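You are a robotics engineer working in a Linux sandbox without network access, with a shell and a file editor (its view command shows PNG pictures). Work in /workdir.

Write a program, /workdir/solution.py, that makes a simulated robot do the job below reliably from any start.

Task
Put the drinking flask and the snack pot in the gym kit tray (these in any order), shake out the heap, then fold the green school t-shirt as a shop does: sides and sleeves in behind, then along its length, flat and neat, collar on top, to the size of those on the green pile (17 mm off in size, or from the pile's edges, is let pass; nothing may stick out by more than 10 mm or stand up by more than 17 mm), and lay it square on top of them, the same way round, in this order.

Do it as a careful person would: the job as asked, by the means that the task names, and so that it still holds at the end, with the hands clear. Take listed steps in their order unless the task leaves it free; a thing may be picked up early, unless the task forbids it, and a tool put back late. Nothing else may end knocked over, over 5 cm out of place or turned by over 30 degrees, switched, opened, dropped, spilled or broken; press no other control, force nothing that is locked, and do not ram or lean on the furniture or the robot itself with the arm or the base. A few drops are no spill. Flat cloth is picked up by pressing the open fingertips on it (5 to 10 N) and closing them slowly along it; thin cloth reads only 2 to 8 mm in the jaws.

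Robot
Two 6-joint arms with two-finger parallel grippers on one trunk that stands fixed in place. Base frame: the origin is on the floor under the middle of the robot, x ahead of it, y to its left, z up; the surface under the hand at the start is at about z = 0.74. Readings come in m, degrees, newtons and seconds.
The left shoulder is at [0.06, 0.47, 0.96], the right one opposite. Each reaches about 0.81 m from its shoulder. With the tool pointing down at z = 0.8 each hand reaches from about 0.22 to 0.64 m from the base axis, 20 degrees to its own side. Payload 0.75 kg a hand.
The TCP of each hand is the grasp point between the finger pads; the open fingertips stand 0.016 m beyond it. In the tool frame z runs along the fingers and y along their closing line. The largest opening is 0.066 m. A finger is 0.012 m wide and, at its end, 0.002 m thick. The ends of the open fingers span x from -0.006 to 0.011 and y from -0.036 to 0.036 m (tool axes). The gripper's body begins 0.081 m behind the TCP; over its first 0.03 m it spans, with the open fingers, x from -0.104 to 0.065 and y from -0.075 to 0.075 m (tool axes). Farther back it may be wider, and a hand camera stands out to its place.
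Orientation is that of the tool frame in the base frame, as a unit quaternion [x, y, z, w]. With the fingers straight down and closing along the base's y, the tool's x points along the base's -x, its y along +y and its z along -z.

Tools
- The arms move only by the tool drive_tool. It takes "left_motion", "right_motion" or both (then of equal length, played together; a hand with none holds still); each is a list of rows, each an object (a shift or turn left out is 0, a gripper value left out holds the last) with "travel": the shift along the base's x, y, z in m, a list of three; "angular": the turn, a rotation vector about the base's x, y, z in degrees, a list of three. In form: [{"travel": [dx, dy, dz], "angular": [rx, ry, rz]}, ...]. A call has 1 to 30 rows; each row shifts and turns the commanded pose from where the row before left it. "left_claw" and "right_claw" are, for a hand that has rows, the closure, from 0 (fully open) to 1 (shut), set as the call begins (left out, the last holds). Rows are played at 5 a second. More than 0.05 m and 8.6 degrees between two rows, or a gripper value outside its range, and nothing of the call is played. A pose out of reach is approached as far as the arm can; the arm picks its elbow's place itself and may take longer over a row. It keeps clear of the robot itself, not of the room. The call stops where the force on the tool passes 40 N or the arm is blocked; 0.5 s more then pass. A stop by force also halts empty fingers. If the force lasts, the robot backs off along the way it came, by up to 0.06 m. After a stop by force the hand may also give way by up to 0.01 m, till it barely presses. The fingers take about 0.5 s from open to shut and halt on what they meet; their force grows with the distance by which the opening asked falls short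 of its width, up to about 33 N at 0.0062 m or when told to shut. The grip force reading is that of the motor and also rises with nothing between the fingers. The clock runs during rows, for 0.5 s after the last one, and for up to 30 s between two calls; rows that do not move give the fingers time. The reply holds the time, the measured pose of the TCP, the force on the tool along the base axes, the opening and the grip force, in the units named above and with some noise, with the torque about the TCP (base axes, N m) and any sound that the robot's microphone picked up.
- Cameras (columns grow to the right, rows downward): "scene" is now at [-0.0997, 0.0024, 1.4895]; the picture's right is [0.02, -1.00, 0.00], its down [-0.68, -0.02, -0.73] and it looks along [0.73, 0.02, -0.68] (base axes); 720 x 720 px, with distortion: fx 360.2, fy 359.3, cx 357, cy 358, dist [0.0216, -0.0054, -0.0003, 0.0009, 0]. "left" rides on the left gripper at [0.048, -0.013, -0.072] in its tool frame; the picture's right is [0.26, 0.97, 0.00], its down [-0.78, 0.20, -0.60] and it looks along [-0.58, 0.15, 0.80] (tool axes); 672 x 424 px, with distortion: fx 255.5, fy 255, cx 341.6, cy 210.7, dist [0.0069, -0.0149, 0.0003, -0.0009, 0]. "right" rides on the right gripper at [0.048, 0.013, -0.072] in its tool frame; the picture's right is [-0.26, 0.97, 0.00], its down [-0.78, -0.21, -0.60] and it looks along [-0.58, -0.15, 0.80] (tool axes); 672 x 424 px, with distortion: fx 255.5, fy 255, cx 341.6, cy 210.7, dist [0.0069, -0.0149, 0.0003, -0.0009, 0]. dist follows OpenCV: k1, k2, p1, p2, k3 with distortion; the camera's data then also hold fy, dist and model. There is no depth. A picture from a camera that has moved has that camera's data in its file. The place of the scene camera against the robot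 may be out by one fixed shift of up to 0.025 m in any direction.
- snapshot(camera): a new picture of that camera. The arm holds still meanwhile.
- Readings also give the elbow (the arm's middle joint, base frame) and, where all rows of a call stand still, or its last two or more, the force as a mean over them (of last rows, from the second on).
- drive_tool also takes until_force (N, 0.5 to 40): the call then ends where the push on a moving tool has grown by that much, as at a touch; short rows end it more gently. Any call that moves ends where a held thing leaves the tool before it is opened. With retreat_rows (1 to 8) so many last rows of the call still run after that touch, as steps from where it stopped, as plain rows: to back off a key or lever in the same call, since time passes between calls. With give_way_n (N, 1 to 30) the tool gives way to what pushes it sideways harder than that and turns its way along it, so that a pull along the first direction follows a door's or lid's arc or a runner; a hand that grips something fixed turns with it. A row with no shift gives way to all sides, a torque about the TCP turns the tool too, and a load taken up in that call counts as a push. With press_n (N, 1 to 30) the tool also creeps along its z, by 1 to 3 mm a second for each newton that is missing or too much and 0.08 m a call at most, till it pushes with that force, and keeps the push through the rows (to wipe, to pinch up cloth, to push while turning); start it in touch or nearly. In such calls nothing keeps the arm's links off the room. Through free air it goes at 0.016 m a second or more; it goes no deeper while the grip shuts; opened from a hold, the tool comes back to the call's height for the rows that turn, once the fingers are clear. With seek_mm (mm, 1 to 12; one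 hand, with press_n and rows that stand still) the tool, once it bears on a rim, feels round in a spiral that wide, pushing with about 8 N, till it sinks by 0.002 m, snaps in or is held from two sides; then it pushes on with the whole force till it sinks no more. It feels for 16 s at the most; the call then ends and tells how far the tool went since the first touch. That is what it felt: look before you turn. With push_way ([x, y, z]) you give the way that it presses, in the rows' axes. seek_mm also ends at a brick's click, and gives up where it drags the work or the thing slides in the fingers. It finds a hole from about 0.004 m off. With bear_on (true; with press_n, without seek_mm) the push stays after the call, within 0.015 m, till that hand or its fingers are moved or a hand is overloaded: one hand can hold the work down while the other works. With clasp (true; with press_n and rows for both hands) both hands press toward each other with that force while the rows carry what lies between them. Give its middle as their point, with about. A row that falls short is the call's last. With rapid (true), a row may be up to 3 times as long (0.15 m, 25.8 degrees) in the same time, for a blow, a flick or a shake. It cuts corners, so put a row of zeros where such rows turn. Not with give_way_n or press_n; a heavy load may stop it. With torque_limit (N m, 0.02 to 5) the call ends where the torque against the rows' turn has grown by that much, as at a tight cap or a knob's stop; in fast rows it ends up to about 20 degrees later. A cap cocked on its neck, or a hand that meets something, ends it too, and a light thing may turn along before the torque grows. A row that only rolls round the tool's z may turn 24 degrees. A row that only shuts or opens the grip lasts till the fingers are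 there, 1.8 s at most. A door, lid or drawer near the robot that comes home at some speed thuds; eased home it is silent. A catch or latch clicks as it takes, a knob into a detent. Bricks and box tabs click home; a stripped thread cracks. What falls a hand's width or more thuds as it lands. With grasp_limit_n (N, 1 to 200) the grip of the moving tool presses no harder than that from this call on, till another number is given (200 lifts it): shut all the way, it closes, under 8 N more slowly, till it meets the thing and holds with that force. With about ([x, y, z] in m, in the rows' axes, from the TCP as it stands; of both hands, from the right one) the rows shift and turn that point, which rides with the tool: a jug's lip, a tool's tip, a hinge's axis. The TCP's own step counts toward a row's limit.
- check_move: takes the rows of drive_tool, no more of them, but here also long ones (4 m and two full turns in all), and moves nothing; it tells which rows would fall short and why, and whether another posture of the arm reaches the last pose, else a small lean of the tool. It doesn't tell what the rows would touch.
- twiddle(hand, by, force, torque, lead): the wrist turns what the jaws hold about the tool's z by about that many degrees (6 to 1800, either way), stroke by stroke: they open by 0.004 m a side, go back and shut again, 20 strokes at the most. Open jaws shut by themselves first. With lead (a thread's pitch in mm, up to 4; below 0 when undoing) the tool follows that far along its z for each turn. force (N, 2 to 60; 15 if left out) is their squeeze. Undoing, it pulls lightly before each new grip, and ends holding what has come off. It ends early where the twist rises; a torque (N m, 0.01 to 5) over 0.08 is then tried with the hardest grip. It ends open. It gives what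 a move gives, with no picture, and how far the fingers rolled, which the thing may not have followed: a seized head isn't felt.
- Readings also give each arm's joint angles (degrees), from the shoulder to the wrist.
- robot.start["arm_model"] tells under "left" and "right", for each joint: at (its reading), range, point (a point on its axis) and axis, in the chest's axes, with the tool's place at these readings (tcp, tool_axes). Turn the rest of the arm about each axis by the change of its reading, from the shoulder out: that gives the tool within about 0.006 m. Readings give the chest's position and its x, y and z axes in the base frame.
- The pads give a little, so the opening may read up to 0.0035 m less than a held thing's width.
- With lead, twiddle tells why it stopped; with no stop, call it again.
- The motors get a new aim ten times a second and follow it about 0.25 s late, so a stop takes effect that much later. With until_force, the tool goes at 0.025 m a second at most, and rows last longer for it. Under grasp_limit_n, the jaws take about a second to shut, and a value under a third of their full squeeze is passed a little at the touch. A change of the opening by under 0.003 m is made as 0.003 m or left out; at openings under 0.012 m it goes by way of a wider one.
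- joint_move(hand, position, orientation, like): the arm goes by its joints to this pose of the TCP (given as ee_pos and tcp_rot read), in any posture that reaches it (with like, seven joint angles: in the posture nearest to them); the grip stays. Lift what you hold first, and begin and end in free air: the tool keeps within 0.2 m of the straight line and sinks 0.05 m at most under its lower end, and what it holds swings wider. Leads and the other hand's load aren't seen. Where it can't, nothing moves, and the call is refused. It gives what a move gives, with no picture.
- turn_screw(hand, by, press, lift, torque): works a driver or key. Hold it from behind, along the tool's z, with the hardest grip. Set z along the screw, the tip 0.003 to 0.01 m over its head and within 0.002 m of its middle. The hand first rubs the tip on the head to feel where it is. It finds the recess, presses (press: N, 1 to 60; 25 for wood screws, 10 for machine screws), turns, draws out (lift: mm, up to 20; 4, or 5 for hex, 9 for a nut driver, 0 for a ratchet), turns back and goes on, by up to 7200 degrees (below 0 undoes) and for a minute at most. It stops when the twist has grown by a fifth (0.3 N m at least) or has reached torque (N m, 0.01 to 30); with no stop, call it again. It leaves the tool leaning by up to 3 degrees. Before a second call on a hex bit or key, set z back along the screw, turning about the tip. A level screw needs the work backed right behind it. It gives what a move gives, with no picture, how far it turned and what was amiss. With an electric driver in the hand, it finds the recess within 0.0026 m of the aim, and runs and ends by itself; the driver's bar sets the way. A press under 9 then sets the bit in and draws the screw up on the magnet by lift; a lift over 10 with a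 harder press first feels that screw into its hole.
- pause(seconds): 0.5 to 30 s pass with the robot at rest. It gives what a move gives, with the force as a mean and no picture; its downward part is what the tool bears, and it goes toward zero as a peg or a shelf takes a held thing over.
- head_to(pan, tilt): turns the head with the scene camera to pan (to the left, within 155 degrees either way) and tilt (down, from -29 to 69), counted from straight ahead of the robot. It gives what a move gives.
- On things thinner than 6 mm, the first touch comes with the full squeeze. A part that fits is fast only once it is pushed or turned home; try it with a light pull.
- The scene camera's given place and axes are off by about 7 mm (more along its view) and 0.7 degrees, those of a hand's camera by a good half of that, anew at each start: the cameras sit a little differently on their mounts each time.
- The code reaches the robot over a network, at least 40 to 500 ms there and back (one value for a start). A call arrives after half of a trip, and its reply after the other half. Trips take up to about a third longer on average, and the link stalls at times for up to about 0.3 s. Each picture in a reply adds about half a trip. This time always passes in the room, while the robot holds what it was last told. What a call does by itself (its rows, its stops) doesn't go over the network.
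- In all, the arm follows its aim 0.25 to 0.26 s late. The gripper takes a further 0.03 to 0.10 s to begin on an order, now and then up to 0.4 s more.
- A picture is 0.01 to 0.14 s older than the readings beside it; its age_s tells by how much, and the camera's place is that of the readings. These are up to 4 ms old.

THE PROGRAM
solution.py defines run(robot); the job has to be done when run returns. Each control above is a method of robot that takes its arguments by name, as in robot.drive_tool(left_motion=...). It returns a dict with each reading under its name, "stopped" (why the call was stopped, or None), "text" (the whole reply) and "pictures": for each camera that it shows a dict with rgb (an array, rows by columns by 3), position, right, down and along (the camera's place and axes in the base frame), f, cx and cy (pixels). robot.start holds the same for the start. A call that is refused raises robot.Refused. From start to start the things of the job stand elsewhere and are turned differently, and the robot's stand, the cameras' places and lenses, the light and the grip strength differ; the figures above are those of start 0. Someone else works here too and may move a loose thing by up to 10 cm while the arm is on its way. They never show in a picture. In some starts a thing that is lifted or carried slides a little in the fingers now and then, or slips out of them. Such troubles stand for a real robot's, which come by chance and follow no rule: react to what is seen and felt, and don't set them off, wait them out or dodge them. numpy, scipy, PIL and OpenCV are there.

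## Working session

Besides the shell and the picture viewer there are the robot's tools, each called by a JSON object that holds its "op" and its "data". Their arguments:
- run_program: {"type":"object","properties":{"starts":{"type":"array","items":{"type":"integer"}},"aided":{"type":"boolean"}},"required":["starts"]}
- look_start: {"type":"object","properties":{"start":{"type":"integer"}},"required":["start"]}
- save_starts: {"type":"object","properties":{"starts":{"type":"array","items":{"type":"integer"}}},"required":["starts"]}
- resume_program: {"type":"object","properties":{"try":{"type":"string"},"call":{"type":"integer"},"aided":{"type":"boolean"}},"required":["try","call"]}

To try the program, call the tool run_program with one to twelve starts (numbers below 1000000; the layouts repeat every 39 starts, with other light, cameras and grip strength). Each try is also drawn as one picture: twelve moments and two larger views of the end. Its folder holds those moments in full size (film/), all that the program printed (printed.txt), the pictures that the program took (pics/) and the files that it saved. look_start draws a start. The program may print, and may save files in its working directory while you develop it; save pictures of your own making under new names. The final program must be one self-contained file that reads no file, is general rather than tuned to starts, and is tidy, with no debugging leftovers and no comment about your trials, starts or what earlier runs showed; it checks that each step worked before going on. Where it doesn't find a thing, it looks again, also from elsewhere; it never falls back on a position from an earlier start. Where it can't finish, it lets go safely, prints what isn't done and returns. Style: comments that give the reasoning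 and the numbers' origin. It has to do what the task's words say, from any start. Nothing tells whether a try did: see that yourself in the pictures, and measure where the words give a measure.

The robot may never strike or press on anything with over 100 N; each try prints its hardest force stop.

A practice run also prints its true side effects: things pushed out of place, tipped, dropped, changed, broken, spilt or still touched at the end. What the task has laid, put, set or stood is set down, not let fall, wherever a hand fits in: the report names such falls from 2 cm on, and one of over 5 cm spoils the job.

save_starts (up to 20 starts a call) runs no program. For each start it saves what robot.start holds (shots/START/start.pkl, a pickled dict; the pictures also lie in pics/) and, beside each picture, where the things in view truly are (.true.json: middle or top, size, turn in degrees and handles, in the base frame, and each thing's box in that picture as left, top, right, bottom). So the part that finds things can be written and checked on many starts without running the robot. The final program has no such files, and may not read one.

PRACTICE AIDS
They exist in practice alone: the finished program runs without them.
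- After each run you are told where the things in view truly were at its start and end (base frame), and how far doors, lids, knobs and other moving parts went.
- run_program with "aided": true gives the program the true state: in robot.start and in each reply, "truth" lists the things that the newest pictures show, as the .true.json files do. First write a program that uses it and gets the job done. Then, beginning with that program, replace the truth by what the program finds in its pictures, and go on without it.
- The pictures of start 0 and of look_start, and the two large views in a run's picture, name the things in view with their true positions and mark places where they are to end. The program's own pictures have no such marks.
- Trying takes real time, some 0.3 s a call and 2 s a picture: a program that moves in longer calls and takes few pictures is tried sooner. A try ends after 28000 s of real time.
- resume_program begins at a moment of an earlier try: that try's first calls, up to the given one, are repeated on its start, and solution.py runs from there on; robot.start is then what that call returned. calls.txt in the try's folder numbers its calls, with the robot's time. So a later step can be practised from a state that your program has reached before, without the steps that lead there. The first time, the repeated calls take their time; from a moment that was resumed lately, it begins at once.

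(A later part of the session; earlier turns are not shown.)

View /tmp/p.png

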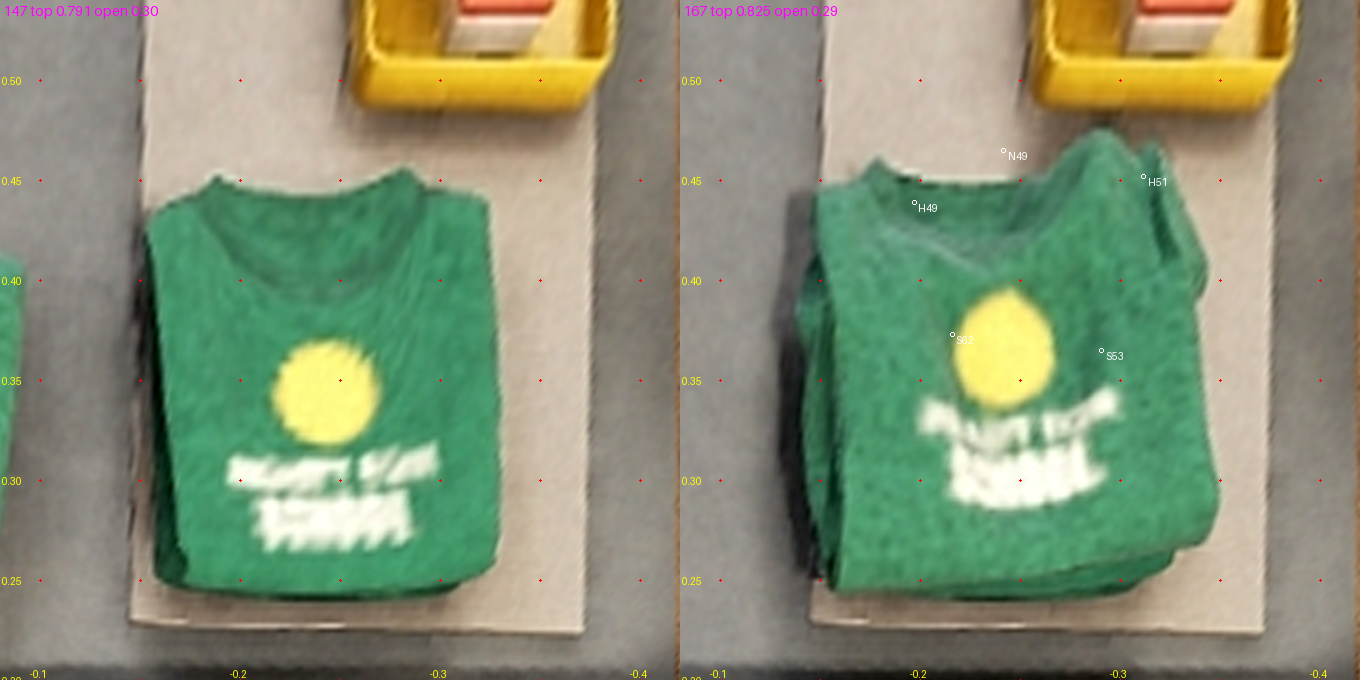

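View /workdir/runs/043_start46/film.png

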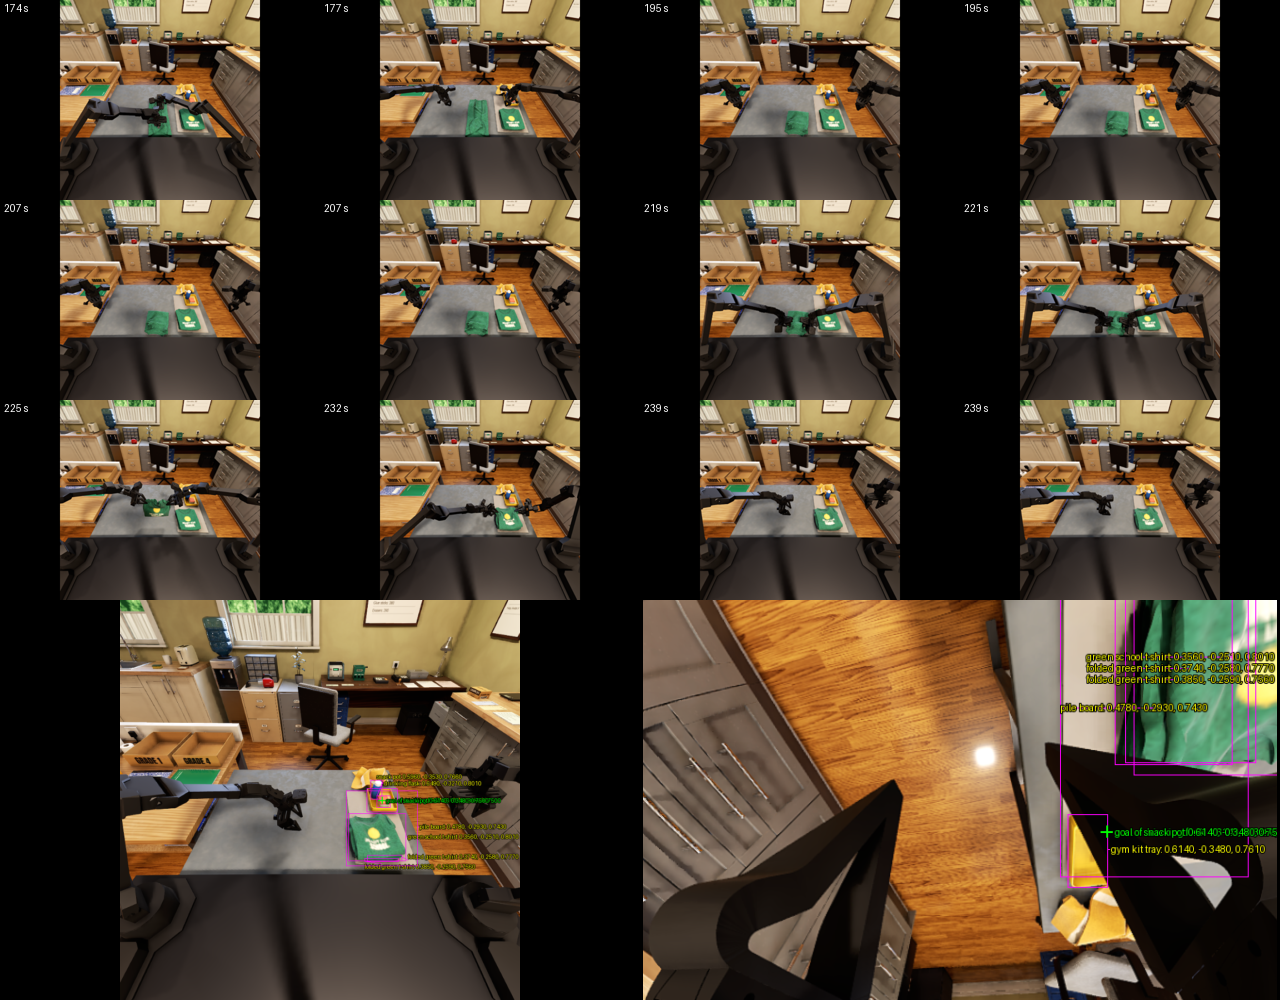

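```bash
cd /workdir/dev; cat things.py stow.py; cat build.sh; cat /tmp/t/dry.py
```

```text
# ----------------------------------------------------------------------------------------------
# Finding the solid things
# ----------------------------------------------------------------------------------------------
TABLE_X, TABLE_Y = (0.215, 0.90), (-0.45, 0.52)      # the part of the table top that the head sees
BOARD = 0.006                                           # the board that all but the heap stand on
POT_LONG, POT_WIDE, POT_TALL = 0.064, 0.050, 0.033
FLASK_WIDE, FLASK_TALL, FLASK_BLUE = 0.043, 0.103, 0.068   # blue up to its white cap
TRAY_LONG, TRAY_WIDE, TRAY_TALL, TRAY_FLOOR = 0.150, 0.130, 0.030, 0.004
PILE_LONG, PILE_WIDE, PILE_TALL = 0.214, 0.176, 0.042


def ramp(values, low, high):
    return np.clip((values - low) / (high - low), 0, 1)


def colours(view, balance):
    """Hue (degrees), saturation and brightness, after the table's grey has been made neutral."""
    rgb = cv2.GaussianBlur(view.rgb.astype(np.float32), (0, 0), 0.6) * np.float32(balance.mean() / balance)
    return np.moveaxis(cv2.cvtColor(rgb + 3, cv2.COLOR_RGB2HSV), -1, 0)


def table_grey(view):
    """The median colour of the pale, bare table."""
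    x, y = np.meshgrid(np.linspace(0.25, 0.85, 40), np.linspace(-0.12, 0.48, 40))
    rgb = view.sample(view.rgb, np.stack([x, y, np.full_like(x, TABLE)], -1)).reshape(-1, 3).astype(float)
    bare = rgb.min(1) > np.maximum(0.7 * rgb.max(1), 50)
    return np.median(rgb[bare] if bare.any() else rgb, axis=0)


def likeness(view, balance, hues, least_saturation, least_chroma):
    """From 0 to 1, how well each pixel fits this colour."""
    hue, saturation, brightness = colours(view, balance)
    hue = hue - 10 * ramp(brightness, 220, 255)     # overexposed, the warm colours turn yellower
    off = np.abs(wrap(hue - sum(hues) / 2)) - (hues[1] - hues[0]) / 2
    return (ramp(-off, -4, 4) * ramp(saturation, least_saturation - 0.08, least_saturation + 0.08)
            * ramp(saturation * brightness, least_chroma * 0.8, least_chroma * 1.2)).astype(np.float32)


# Hues, least saturation and least chroma, each about halfway between the thing and the board.
BLUE, ORANGE, YELLOW = ((198, 250), 0.42, 15), ((-5, 25), 0.25, 66), ((28, 70), 0.25, 70)
GREEN = ((105, 186), 0.25, 3)       # overexposed, it turns cyan


def box(long, wide, low, high, radius=0.0):
    return np.array([[*(np.sign(way(angle)) * (long / 2 - radius, wide / 2 - radius) + way(angle) * radius), z]
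                     for angle in range(15, 360, 30) for z in (low, high)])


def placed(shape, pose):
    """The points of a shape at the pose (x, y, yaw in degrees), standing on the board."""
    return Rotation.from_euler("z", pose[2], degrees=True).apply(shape) + at(pose, BOARD)


ROUND = np.array([way(angle) * FLASK_WIDE / 2 for angle in range(0, 360, 20)])
SHAPES = {
    "pot": (ORANGE, box(POT_LONG, POT_WIDE, POT_TALL - 0.006, POT_TALL)),
    "flask": (BLUE, np.array([[*rim, z] for rim in ROUND for z in (0, FLASK_BLUE)])),
    "lying flask": (BLUE, np.array([[x, rim[0], rim[1] + FLASK_WIDE / 2] for rim in ROUND
                                    for x in (-FLASK_BLUE / 2, FLASK_BLUE / 2)])),
    "tray": (YELLOW, box(TRAY_LONG, TRAY_WIDE, 0, TRAY_TALL, 0.015)),
    "pile": (GREEN, np.array([[x, y * side, z] for side in (1, -1) for z in (0.012, PILE_TALL - 0.002)
                              for x, y in ((0.102, 0.05), (0.085, 0.088), (-0.092, 0.084), (-0.105, 0.04))])),
}


def outline_fit(view, like, shape, pose, margin):
    """The colour's step across the shape's outline, `margin` pixels to either side, from 0 to 1."""
    hull = cv2.convexHull(view.pixel(placed(shape, pose)).astype(np.float32))[:, 0].astype(float)
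    edges = np.roll(hull, -1, 0) - hull
    lengths = np.linalg.norm(edges, axis=1) + 1e-9
    normals = np.c_[edges[:, 1], -edges[:, 0]] / lengths[:, None]
    spots = hull[:, None] + edges[:, None] * ((np.arange(16) + 0.5) / 16)[:, None]
    offsets = np.array([-1, -0.5, 0.5, 1])
    points = spots + normals[:, None] * offsets[:, None, None, None] * margin
    seen = ndimage.map_coordinates(like, [points[..., 1], points[..., 0]], order=1).mean(2)
    return -np.sign(offsets) @ seen @ lengths / lengths.sum() / 2


def locate(view, balance, name, near, within):
    """The best pose (x, y, yaw) of the named thing around `near`, and how well it fits."""
    colour, shape = SHAPES[name]
    like = likeness(view, balance, *colour)
    cell = 0.004
    x, y = np.meshgrid(np.arange(*TABLE_X, cell), np.arange(*TABLE_Y, cell), indexing="ij")
    plan = view.sample(like, np.stack([x, y, np.full_like(x, TABLE + BOARD + shape[:, 2].mean())], -1))
    # Patches of the thing's size that are full of its colour, with little of it around.
    size = max(int(np.ptp(shape[:, 1]) / cell), 3)
    fill = ndimage.uniform_filter(plan, size) - 0.5 * ndimage.uniform_filter(plan, 2 * size)
    fill[np.hypot(x - near[0], y - near[1]) > within] = -1
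    peaks = np.argwhere(fill == ndimage.maximum_filter(fill, size // 2))
    spots = [(x[i, j], y[i, j]) for i, j in sorted(peaks, key=lambda peak: -fill[tuple(peak)])[:3]]
    per_metre = view.focal[0] / np.linalg.norm(at(spots[0], 0) - view.place)
    yaws = (0,) if name == "flask" else range(-75, 91, 15)
    poses = [np.array([spot[0] + ahead, spot[1], yaw])
             for spot in spots for yaw in yaws for ahead in (-0.012, 0, 0.012)]
    for margin in (0.012, 0.004):
        def misfit(pose):
            return -outline_fit(view, like, shape, pose, margin * per_metre)
        fits = [optimize.minimize(misfit, pose, method="Nelder-Mead", options={
            "initial_simplex": np.vstack([pose, pose + np.diag([margin / 2, margin / 2, 4])]),
            "xatol": 0.05, "fatol": 3e-4, "maxfev": 120}) for pose in sorted(poses, key=misfit)[:4]]
        poses = [fit.x for fit in fits]
    best = min(fits, key=lambda fit: fit.fun)
    return np.array([*best.x[:2], wrap(best.x[2], 180)]), -best.fun


# ----------------------------------------------------------------------------------------------
# The flask and the pot go in the tray
# ----------------------------------------------------------------------------------------------
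# For each thing: its width in the jaws, the height of the grip, the height of its colour's top, how
# far it can slide down in the fingers and still be held, and its place in the tray (ahead, left). So staggered, the two leave room for the open fingers and
# neither hides the other from the head. The flask is held above its middle, where it hangs upright
# even if it turns between the pads.
STOWED = {"pot": (POT_WIDE, 0.024, POT_TALL, 0.022, (-0.024, -0.008)),
          "flask": (FLASK_WIDE, 0.071, FLASK_BLUE, 0.048, (0.036, 0.024))}
STOW_LEAN = 22          # lifts the far side of the gripper's body over the flask
OVER_ALL = 0.15         # fingertips this high clear the flask and hide nothing below from the head
RISING_LAG = 0.017      # a rising arm comes to rest about this much below its command
GLIMPSED = 0.15         # least outline fit of a thing that is tipped or half hidden


def turned(offset, yaw):
    return offset[0] * way(yaw) + offset[1] * way(yaw + 90)


def in_tray(pose, tray):
    ahead, left = turned(pose[:2] - tray[:2], -tray[2])
    return abs(ahead) < TRAY_LONG / 2 and abs(left) < TRAY_WIDE / 2


def stow(bench, hand="right"):
    """Ends only when both are seen in the tray, with the hand away."""
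    for attempt in range(8):
        bench.park()
        view = bench.look()
        tray = bench.find("tray", view)
        poses = {name: bench.find(name, view, least=GLIMPSED) for name in STOWED}
        left_out = [name for name in STOWED if not in_tray(poses[name], tray)]
        if not left_out:
            return
        for name in left_out:
            taken = take(bench, hand, name, poses[name])
            if taken:
                set_down(bench, hand, name, *taken)
            back = bench.tip(hand) - bench.turn(hand).apply(UP) * 0.08
            bench.go({hand: [(back, None), (at(back, OVER_ALL + RISING_LAG), None)]}, claw=None if taken else 0)
            if not taken:
                break
    raise Trouble("the flask and the pot are not both in the tray")


def take(bench, hand, name, pose):
    """Grips the thing and returns its pose and the tray's, or None. Both are looked for once more
    from above the thing, as someone may have moved them."""
    width, grip_height, top, _, _ = STOWED[name]
    for attempt in range(4):
        yaw = outwards(hand, pose) if name == "flask" else pose[2]
        turn = within_reach(hand, at(pose, 0.06), tool(yaw, STOW_LEAN))
        if turn is None:
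            raise Trouble(f"the {name} is out of reach")
        along, across = turn.apply(UP), turn.apply((0, 1, 0))
        tip = at(pose, BOARD + grip_height) + along * TCP_TO_TIP
        above = tip + along * (TABLE + OVER_ALL - tip[2]) / along[2]
        bench.go({hand: [(above, turn)]}, claw=0)
        view = bench.look()
        before, pose, tray = pose, bench.find(name, view, least=GLIMPSED), bench.find("tray", view)
        if (np.linalg.norm(pose[:2] - before[:2]) < 0.012 and np.allclose(bench.aim[hand][0], above)
                and (name == "flask" or abs(wrap(pose[2] - yaw, 180)) < 10)):
            break
    else:
        return None
    tip[:2] += pose[:2] - before[:2]
    # The fingers pass the thing by 8 mm a side, so the hand's camera lines them up from just above it.
    close = tip + along * (TABLE + BOARD + top + 0.018 - tip[2]) / along[2]
    if bench.move({hand: [(close - bench.lag(hand) * (1, 1, 0), None)]}, speed=0.15):
        return None
    seen = bench.see_from_hand(hand, SHAPES[name][0], at(pose, BOARD + top - (0.02 if name == "flask" else 0)))
    if seen is None:
        return None
    tip += across * ((seen - tip) @ across)
    aside = across * ((tip - bench.tip(hand)) @ across)
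    stop = bench.move({hand: [(bench.aim[hand][0] + aside, None), (tip - bench.lag(hand) * (1, 1, 0), None)]}, speed=0.08)
    off = bench.tip(hand) - tip
    if stop or off[2] > 0.012 or abs(off @ across) > 0.008:       # a finger has landed on it
        return None
    bench.grip([hand], 0, rows=6)
    return (pose, tray) if abs(bench.opening(hand) - width) < 0.007 else None


def set_down(bench, hand, name, pose, tray):
    """Carries the held thing over the wall, high enough even if it slides, and stands it in its place."""
    width, _, top, slide, place = STOWED[name]
    gripped, turn, lift = bench.tip(hand), bench.aim[hand][1], TRAY_TALL + slide + 0.005
    if bench.move({hand: [(gripped + UP * (lift + RISING_LAG), None)]}, speed=0.12):
        return
    high = gripped[2] + lift - bench.lag(hand)[2]
    for attempt in range(3):
        if name == "pot":
            turn = Rotation.from_euler("z", tray[2] - yaw_of(turn), degrees=True) * turn
        spot = tray[:2] + turned(place, tray[2]) + gripped[:2] - pose[:2]
        if bench.move({hand: [(np.r_[bench.aim[hand][0][:2], high], None), (np.r_[spot, high], turn)]}, speed=0.12):
            return
        # The hand hides much of the tray now, so only a clear sight of it elsewhere counts.
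        seen, fit = locate(bench.look(), bench.balance, "tray", tray, 0.13)
        if fit < FOUND or np.linalg.norm(seen[:2] - tray[:2]) < 0.012:
            break
        tray = seen
    # How low it hangs is not known, so it goes down by feel from where it could first touch.
    low = np.r_[spot, gripped[2] + TRAY_FLOOR + slide] - bench.lag(hand) * (1, 1, 0)
    if bench.move({hand: [(np.r_[low[:2], bench.aim[hand][0][2]], None), (low, None)]}, speed=0.08):
        return
    for attempt in range(5):
        before = bench.tip(hand)[2]
        bench.press([hand], 3, rows=8)
        if before - bench.tip(hand)[2] < 0.004 or bench.tip(hand)[2] < gripped[2] + TRAY_FLOOR + 0.002:
            break
    bench.grip([hand], width + 0.013)
#!/bin/sh
# usage: build.sh part part ...
cd /workdir; : > solution.py
for p in "$@"; do cat dev/$p.py >> solution.py; done
python3 -m py_compile solution.py && rm -rf __pycache__
import sys; sys.path[:0]=['/workdir/dev','/workdir']; sys.dont_write_bytecode=True
import solution,fake,cam,pickle
from solution import *
solution._LOG=open('/tmp/t/dry.log','w')
def cal(s): s.balance=table_grey(s.look()); s.hand_balance=table_grey(View(s.picture('right')))
solution.Bench.calibrate=cal
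F=fake.Fake(); b=Bench(F); b.calibrate(); b.park()
def synth(poly):
    c=Cloth.__new__(Cloth); m=np.zeros(PLAN.shape[:2],np.uint8); cv2.fillPoly(m,[np.round(to_plan(poly))[:,::-1].astype(np.int32)],1)
    c.mask=m>0; c.points=PLAN[c.mask]; c.middle=c.points.mean(0); c.area=c.mask.sum()*CELL**2
    c.outside=(ndimage.distance_transform_edt(~c.mask)-ndimage.distance_transform_edt(c.mask))*CELL
    o=max(cv2.findContours(m,cv2.RETR_EXTERNAL,cv2.CHAIN_APPROX_NONE)[0],key=len); c.outline=resampled(from_plan(o[:,0,::-1]),CELL); return c
def S(poly): return lambda h=0: synth(poly)
```

```bash
cd /workdir; grep -v "^  pic" runs/028_start46/log.txt | cut -c1-210 | sed -n 1,112p
```

```text
[   5|  4.1] calibrate    L [0.293 0.369 0.769] e=[ 3 -1  9] l=14 F=[ 2 -1  3] w=66.0 R [ 0.279 -0.101  0.765] e=[-1 -1  5] l=14 F=[1 1 4] w=66.0
[  11|  7.2] calibrate    L [0.558 0.373 0.767] e=[-2 -7  7] l=15 F=[ 3 -1  3] w=66.0 R [ 0.47  -0.12   0.765] e=[0 0 5] l=14 F=[2 2 2] w=66.0
[  20| 10.3] park         L [0.334 0.397 0.963] e=[ 4 -3  3] l=1 F=[ 8 -2  0] w=66.0 R [ 0.335 -0.415  0.962] e=[5 5 2] l=0 F=[9 2 1] w=66.0
  locate tray [ 0.611 -0.343 -0.727] q=0.76 err [-4.  5.]
  locate pot [ 0.568 -0.215 -1.473] q=0.87 err [-4.  5.]
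  locate flask [ 0.659 -0.217  2.96 ] q=0.66 err [-1.  5.]
[  26| 12.8] take         R [ 0.512 -0.217  0.891] e=[-7 -4  1] l=22 F=[-8 -6  1] w=66.0
  locate pot [ 0.568 -0.215 -1.804] q=0.87 err [-4.  5.]
  locate tray [ 0.613 -0.342 -0.017] q=0.54 err [-2.  6.]
[  30| 14.6] take         R [ 0.559 -0.212  0.795] e=[-5 -1 -2] l=22 F=[-9 -5  4] w=66.0
[  34| 16.1] take         R [ 0.573 -0.218  0.755] e=[-6 -1 -1] l=22 F=[-9 -5  4] w=66.0
[  38| 17.8] grip         R [ 0.575 -0.218  0.755] e=[-3 -1  0] l=22 F=[-4 -3  4] w=47.6
[  41| 19.2] set_down     R [ 0.568 -0.222  0.808] e=[ -7  -4 -21] l=21 F=[ 1  0 -6] w=47.6
[  45| 21.2] set_down     R [ 0.591 -0.356  0.818] e=[ -5  -2 -14] l=21 F=[14  4 -5] w=47.6
  locate tray [ 0.61  -0.343 -1.252] q=0.58 err [-5.  5.]
[  51| 23.0] set_down     R [ 0.6   -0.353  0.784] e=[-1 -1  3] l=22 F=[1 0 3] w=47.6
[  55| 25.2] press        R [ 0.6   -0.353  0.763] e=[ -1  -1 -18] l=22 F=[1 0 4] w=47.6
[  60| 27.4] press        R [ 0.601 -0.353  0.76 ] e=[ 1 -1 -1] l=23 F=[-2 -1  7] w=47.6
[  63| 28.8] grip         R [ 0.6   -0.351  0.757] e=[-1  0  0] l=22 F=[0 0 2] w=62.6
[  65| 30.1] stow         R [ 0.568 -0.354  0.89 ] e=[ -1  -3 -17] l=21 F=[ 2  0 -6] w=62.6
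[  67| 31.5] take         R [ 0.631 -0.232  0.884] e=[-2 -3 -6] l=22 F=[-13  -7   0] w=65.6
  locate flask [ 0.659 -0.217  5.986] q=0.67 err [-1.  5.]
  locate tray [ 0.61  -0.342 -1.003] q=0.78 err [-4.  6.]
[  71| 33.1] take         R [ 0.651 -0.22   0.826] e=[-4 -3 -6] l=21 F=[-14  -5   2] w=65.6
[  75| 34.6] take         R [ 0.667 -0.217  0.797] e=[-4 -1 -5] l=22 F=[-18  -8   2] w=65.6
[  79| 36.4] grip         R [ 0.669 -0.217  0.798] e=[-2 -1 -5] l=22 F=[3 2 5] w=42.2
[  82| 37.8] set_down     R [ 0.663 -0.22   0.867] e=[ -6  -3 -30] l=21 F=[ 4  1 -7] w=42.2
[  87| 39.5] set_down     R [ 0.654 -0.321  0.89 ] e=[ -2  -2 -21] l=20 F=[20  3 -1] w=42.2
  locate tray [ 0.61  -0.342 -0.756] q=0.81 err [-4.  6.]
[  93| 41.4] set_down     R [ 0.657 -0.32   0.849] e=[-2 -3  0] l=22 F=[1 1 4] w=42.2
[  97| 43.6] press        R [ 0.657 -0.319  0.825] e=[ -2  -3 -25] l=22 F=[2 1 4] w=42.2
[ 102| 45.8] press        R [ 0.658 -0.319  0.802] e=[ -1  -3 -20] l=22 F=[5 1 7] w=42.2
[ 105| 47.1] grip         R [ 0.657 -0.32   0.799] e=[-2 -3 -1] l=22 F=[-6 -2  2] w=56.1
[ 107| 48.3] stow         R [ 0.626 -0.333  0.888] e=[ -3  -1 -19] l=20 F=[ 1  1 -6] w=56.1
[ 110| 50.7] park         L [0.332 0.397 0.963] e=[ 2 -3  3] l=1 F=[ 1 -1  0] w=66.0 R [ 0.335 -0.419  0.963] e=[5 1 3] l=0 F=[7 1 0] w=66.0
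  locate tray [ 0.611 -0.342 -0.465] q=0.68 err [-3.  6.]
  locate pot [ 0.592 -0.346  0.785] q=0.79 err [-4.  7.]
  locate flask [ 0.658 -0.322 -4.002] q=0.39 err [ 9. -1.]
  locate pile [ 0.37  -0.285 -0.049] q=0.62 err [-8. 11.]
ONE [0.354 0.174]
[ 125| 54.2] pinch        L [0.373 0.178 0.778] e=[ 4 -1  8] l=1 F=[ 2 -1  4] w=40.1
[ 140| 55.4] pinch        L [0.367 0.181 0.747] e=[1 1 7] l=1 F=[ 2 -1  4] w=40.1
[ 167| 57.0] press        L [0.369 0.18  0.741] e=[3 0 2] l=1 F=[-3  1 16] w=40.5
[ 216| 58.7] grip         L [0.371 0.18  0.741] e=[5 0 5] l=2 F=[-4  5 15] w=4.1
[ 284| 62.1] hang         L [0.36  0.011 1.293] e=[ 6 -3 -7] l=66 F=[ -6   8 -10] w=3.7
[ 320| 64.4] hang         L [0.359 0.014 1.3  ] e=[5 0 0] l=66 F=[ -6   9 -11] w=3.7
[ 399| 69.6] draw_out     L [0.649 0.433 0.757] e=[-1  3 -8] l=11 F=[-16   0   3] w=3.7
strip [[0.482, 0.088], [0.708, 0.445]] [0.384 0.06 ]
[ 422| 71.0] grip         L [0.649 0.432 0.756] e=[-1  2 -8] l=11 F=[7 0 1] w=29.6
ONE [0.482 0.088]
[ 447| 75.2] pinch        L [0.489 0.1   0.77 ] e=[-2 -1  0] l=2 F=[1 0 4] w=39.4
[ 467| 76.1] pinch        L [0.491 0.102 0.749] e=[-1 -1  1] l=2 F=[-1  0  4] w=39.4
[ 497| 77.7] press        L [0.492 0.101 0.745] e=[ 0 -1 -3] l=2 F=[-2  1 12] w=39.8
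[ 534| 79.5] grip         L [0.492 0.101 0.744] e=[ 0 -2  5] l=2 F=[-6  5 12] w=4.1
[ 580| 82.7] hang         L [0.359 0.009 1.273] e=[  5  -5 -27] l=65 F=[ 2 -1 -4] w=3.1
[ 618| 84.9] hang         L [0.355 0.011 1.291] e=[ 1 -3 -9] l=67 F=[ -6   9 -11] w=3.1
[ 713| 90.1] draw_out     L [0.646 0.432 0.758] e=[-4  2 -7] l=11 F=[-15   1   2] w=3.1
strip [[0.355, 0.066], [0.319, 0.123]] [0.468 0.45 ]
[ 777| 94.1] pinch        R [0.362 0.075 0.775] e=[-3 -4  5] l=12 F=[1 2 4] w=40.1
[ 795| 95.3] pinch        R [0.363 0.077 0.742] e=[-4 -6 -1] l=12 F=[-11 -18   8] w=40.1
[ 820| 96.8] press        R [0.364 0.078 0.742] e=[-4 -4 -2] l=12 F=[-11 -20  12] w=39.8
[ 847| 98.6] grip         R [0.353 0.086 0.742] e=[-15   4   6] l=12 F=[ -8 -10  10] w=3.4
[ 875|101.6] hang         L [0.427 0.319 1.188] e=[  7  -4 -12] l=52 F=[ 1  0 -6] w=3.1 R [ 0.426 -0.133  1.192] e=[ 6  7 -8] l=52 F=[ 1  1 -6] w=3.4
[ 909|103.8] hang         L [0.422 0.32  1.197] e=[ 2 -3 -3] l=53 F=[-5  2 -7] w=3.1 R [ 0.416 -0.144  1.195] e=[-4 -4 -5] l=53 F=[-5 -6 -7] w=3.4
[ 953|107.0] spread       L [0.6   0.296 0.746] e=[-5 -3 -6] l=7 F=[-14   3   4] w=3.1 R [ 0.599 -0.142  0.751] e=[-6 -2 -1] l=15 F=[-15  -9   2] w=3.4
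found 0.0039 [ 7.03000e-01 -2.50000e-02  1.47612e+02] [[0.259, -0.215], [0.025, 0.155]]
clear 18
NEXT left shoulder [0.306 0.066]
[ 968|108.5] grip         L [0.601 0.296 0.745] e=[-4 -2 -6] l=6 F=[-9  3  4] w=30.3
[ 994|111.7] pinch        L [0.321 0.056 0.77 ] e=[ 2 -1  0] l=1 F=[ 1 -2  3] w=40.1
[1000|112.7] pinch        L [0.32  0.059 0.747] e=[ 3  2 -1] l=1 F=[ 2 -2  4] w=40.1
[1011|114.2] press        L [0.321 0.058 0.742] e=[ 4  0 -6] l=1 F=[-2  4 14] w=40.5
[1025|116.0] grip         L [0.324 0.058 0.741] e=[7 1 6] l=2 F=[-1  4 13] w=3.7
[1043|119.1] hang         L [0.424 0.253 1.186] e=[  4  -4 -14] l=50 F=[ 0 -1 -4] w=3.1 R [ 0.423 -0.095  1.186] e=[  3   0 -14] l=51 F=[ 3  3 -4] w=3.4
[1051|120.5] hang         L [0.418 0.254 1.192] e=[-2 -3 -8] l=51 F=[-3  3 -8] w=3.1 R [ 0.419 -0.096  1.199] e=[-1 -1 -1] l=53 F=[-6 -6 -7] w=3.4
print cells 0
[1073|123.8] spread       L [0.282 0.253 0.753] e=[2 1 1] l=2 F=[ 2 -1  3] w=3.1 R [ 0.282 -0.089  0.759] e=[2 1 7] l=2 F=[1 1 4] w=3.4
[1079|125.1] grip         L [0.28  0.254 0.751] e=[0 2 0] l=2 F=[0 0 2] w=16.0 R [ 0.281 -0.092  0.756] e=[ 1 -2  5] l=1 F=[2 3 4] w=16.3
[1088|128.2] wipe_off     L [0.33  0.359 0.89 ] e=[ 0 -1  0] l=17 F=[ 7 -2  0] w=16.0 R [ 0.329 -0.32   0.892] e=[-1  0  2] l=17 F=[ 7  5 -1] w=16.3
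FLAT False -1 [0.438, -0.105, 93.928] astray 0.01 crease [0.155 0.154 0.153 0.15  0.148 0.148 0.147] print 1269
[1093|131.5] pinch        R [ 0.532 -0.094  0.771] e=[-5 -8  1] l=12 F=[-14  -9   2] w=40.5 L [0.512 0.287 0.769] e=[ 1  2 -1] l=2 F=[-2  1  4] w=39.8
[1096|132.7] pinch        R [ 0.538 -0.083  0.749] e=[-3 -5  2] l=13 F=[ 0 -1  3] w=40.5 L [0.512 0.284 0.748] e=[ 2  1 -1] l=2 F=[0 0 4] w=39.8
[1105|134.3] press        R [ 0.541 -0.081  0.745] e=[ 0 -2 -2] l=14 F=[-3 -2 10] w=40.5 L [0.513 0.283 0.742] e=[ 3  0 -6] l=2 F=[-4  2 13] w=40.1
[1117|136.1] grip         R [ 0.542 -0.079  0.745] e=[1 0 6] l=14 F=[ 4  2 10] w=4.8 L [0.513 0.282 0.742] e=[ 3 -1  6] l=2 F=[-10   4  15] w=4.8
[1135|138.9] hang         L [0.427 0.274 1.186] e=[  7  -5 -14] l=50 F=[ 2 -1 -3] w=4.1 R [ 0.422 -0.089  1.182] e=[  2   6 -18] l=50 F=[ 3  3 -2] w=4.1
[1143|140.3] hang         L [0.429 0.274 1.19 ] e=[  9  -4 -10] l=51 F=[-6  2 -7] w=4.1 R [ 0.417 -0.094  1.186] e=[ -3   1 -14] l=51 F=[-1 -2 -6] w=4.1
[1165|143.6] spread       L [0.286 0.273 0.752] e=[6 0 0] l=2 F=[ 1 -1  4] w=4.1 R [ 0.278 -0.091  0.751] e=[-2 -1 -1] l=2 F=[2 3 2] w=4.1
[1174|144.8] grip         L [0.285 0.273 0.752] e=[5 0 1] l=1 F=[0 0 1] w=16.0 R [ 0.278 -0.092  0.751] e=[-2 -2  0] l=2 F=[ 0 -1  4] w=16.0
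[1181|147.8] wipe_off     L [0.331 0.359 0.887] e=[ 1 -1 -3] l=17 F=[ 7 -2  0] w=16.0 R [ 0.329 -0.321  0.886] e=[-1 -1 -4] l=17 F=[ 7  4 -1] w=16.0
FLAT True -1 [0.37, -0.109, 90.533] astray 0.03 crease [0.111 0.109 0.1   0.098 0.097 0.097 0.096] print 0
SIDE2 [-0.01  -0.154]
SIDE2 [ 0.315 -0.247]
[1187|151.0] pinch        R [ 0.51  -0.109  0.768] e=[-3 -3 -2] l=1 F=[1 1 4] w=40.1 L [0.601 0.207 0.77 ] e=[1 3 0] l=9 F=[ 3 -2  3] w=40.1
[1189|151.9] pinch        R [ 0.511 -0.108  0.746] e=[-5 -4 -5] l=2 F=[-14 -11   3] w=40.1 L [0.599 0.202 0.747] e=[ 0  1 -1] l=9 F=[2 0 3] w=40.1
[1198|153.5] press        R [ 0.513 -0.106  0.741] e=[ -3  -2 -10] l=1 F=[-12  -9  10] w=40.5 L [0.601 0.201 0.743] e=[ 2  0 -5] l=9 F=[-9  4 11] w=40.5
[1211|155.3] grip         R [ 0.514 -0.103  0.741] e=[-1  1  6] l=1 F=[ 1  1 12] w=3.4 L [0.601 0.198 0.743] e=[ 3 -3  6] l=9 F=[-16   7  11] w=3.7
[1237|158.9] second_side  R [ 0.434 -0.111  0.744] e=[-1 -7 -8] l=2 F=[11  9  0] w=3.4 L [0.364 0.195 0.752] e=[1 0 0] l=9 F=[ 2 -2  4] w=3.7
[1253|160.2] grip         L [0.362 0.195 0.75 ] e=[ 0  0 -1] l=9 F=[-2  2  3] w=15.6 R [ 0.432 -0.11   0.744] e=[-3 -6 -7] l=1 F=[10  9  0] w=16.3
[1267|163.1] wipe_off     L [0.329 0.4   0.954] e=[-1  0 -6] l=2 F=[ 2  0 -6] w=15.6 R [ 0.328 -0.422  0.961] e=[-2 -2  1] l=1 F=[9 2 0] w=16.3
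STRIP [ 0.372 -0.12  88.462] 0.426 [0.197 0.198 0.196 0.197 0.194 0.194 0.193]
[1274|166.2] slide_strip  L [0.382 0.207 0.784] e=[2 2 4] l=9 F=[ 0 -1  3] w=0.0 R [ 0.373 -0.028  0.782] e=[-1 -3  2] l=10 F=[1 1 3] w=0.0
[1279|167.4] slide_strip  L [0.381 0.205 0.751] e=[2 2 1] l=9 F=[ 1 -1  4] w=0.0 R [ 0.373 -0.028  0.753] e=[-3 -6  0] l=10 F=[-3 -5  4] w=0.0
[1290|168.8] press        L [0.381 0.204 0.746] e=[ 2  2 -4] l=9 F=[1 0 5] w=0.0 R [ 0.372 -0.028  0.744] e=[-3 -6 -8] l=10 F=[-3 -6  5] w=0.0
[1333|173.6] slide_strip  L [ 0.316 -0.007  0.744] e=[5 6 0] l=11 F=[-5 11  6] w=0.0 R [0.538 0.007 0.747] e=[-1 -6  5] l=25 F=[0 0 5] w=0.0
[1345|176.6] slide_strip  L [0.442 0.239 0.88 ] e=[  2  -1 -10] l=15 F=[10 -5 -3] w=40.1 R [ 0.435 -0.241  0.887] e=[-5 -1 -3] l=14 F=[10  6 -1] w=40.1
STRIP [  0.622   0.    178.847] 0.407 [0.184 0.192 0.194 0.19  0.188 0.188 0.186]
[1351|179.2] pinch        L [0.607 0.073 0.767] e=[-1  1 -3] l=30 F=[ 3 -1  4] w=40.1 R [ 0.602 -0.072  0.772] e=[-3 -1  2] l=28 F=[1 1 4] w=40.1
[1362|180.4] pinch        L [0.607 0.072 0.748] e=[-2  1 -3] l=30 F=[-16  10   6] w=40.1 R [ 0.601 -0.072  0.751] e=[-6 -2  5] l=28 F=[-10  -7   6] w=40.1
[1377|182.0] press        L [0.609 0.071 0.748] e=[ 0  0 -4] l=30 F=[-11   7   9] w=40.1 R [ 0.603 -0.071  0.751] e=[-4  0  5] l=29 F=[-11  -8   9] w=40.1
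[1404|183.8] grip         L [0.608 0.068 0.747] e=[ 0 -3  5] l=31 F=[-5  3  8] w=3.4 R [ 0.604 -0.069  0.751] e=[-3  2  6] l=29 F=[-4 -3  7] w=3.4
[1450|186.4] fold_length  L [0.499 0.071 0.862] e=[  2  -1 -17] l=32 F=[13 -9 -4] w=3.4 R [ 0.493 -0.065  0.864] e=[ -2   1 -15] l=32 F=[13  9 -4] w=3.1
[1485|189.1] fold_length  L [0.336 0.077 0.768] e=[3 2 6] l=25 F=[ 3 -3  4] w=3.1 R [ 0.329 -0.065  0.766] e=[ 0 -3  4] l=25 F=[-1 -2  4] w=3.1
```

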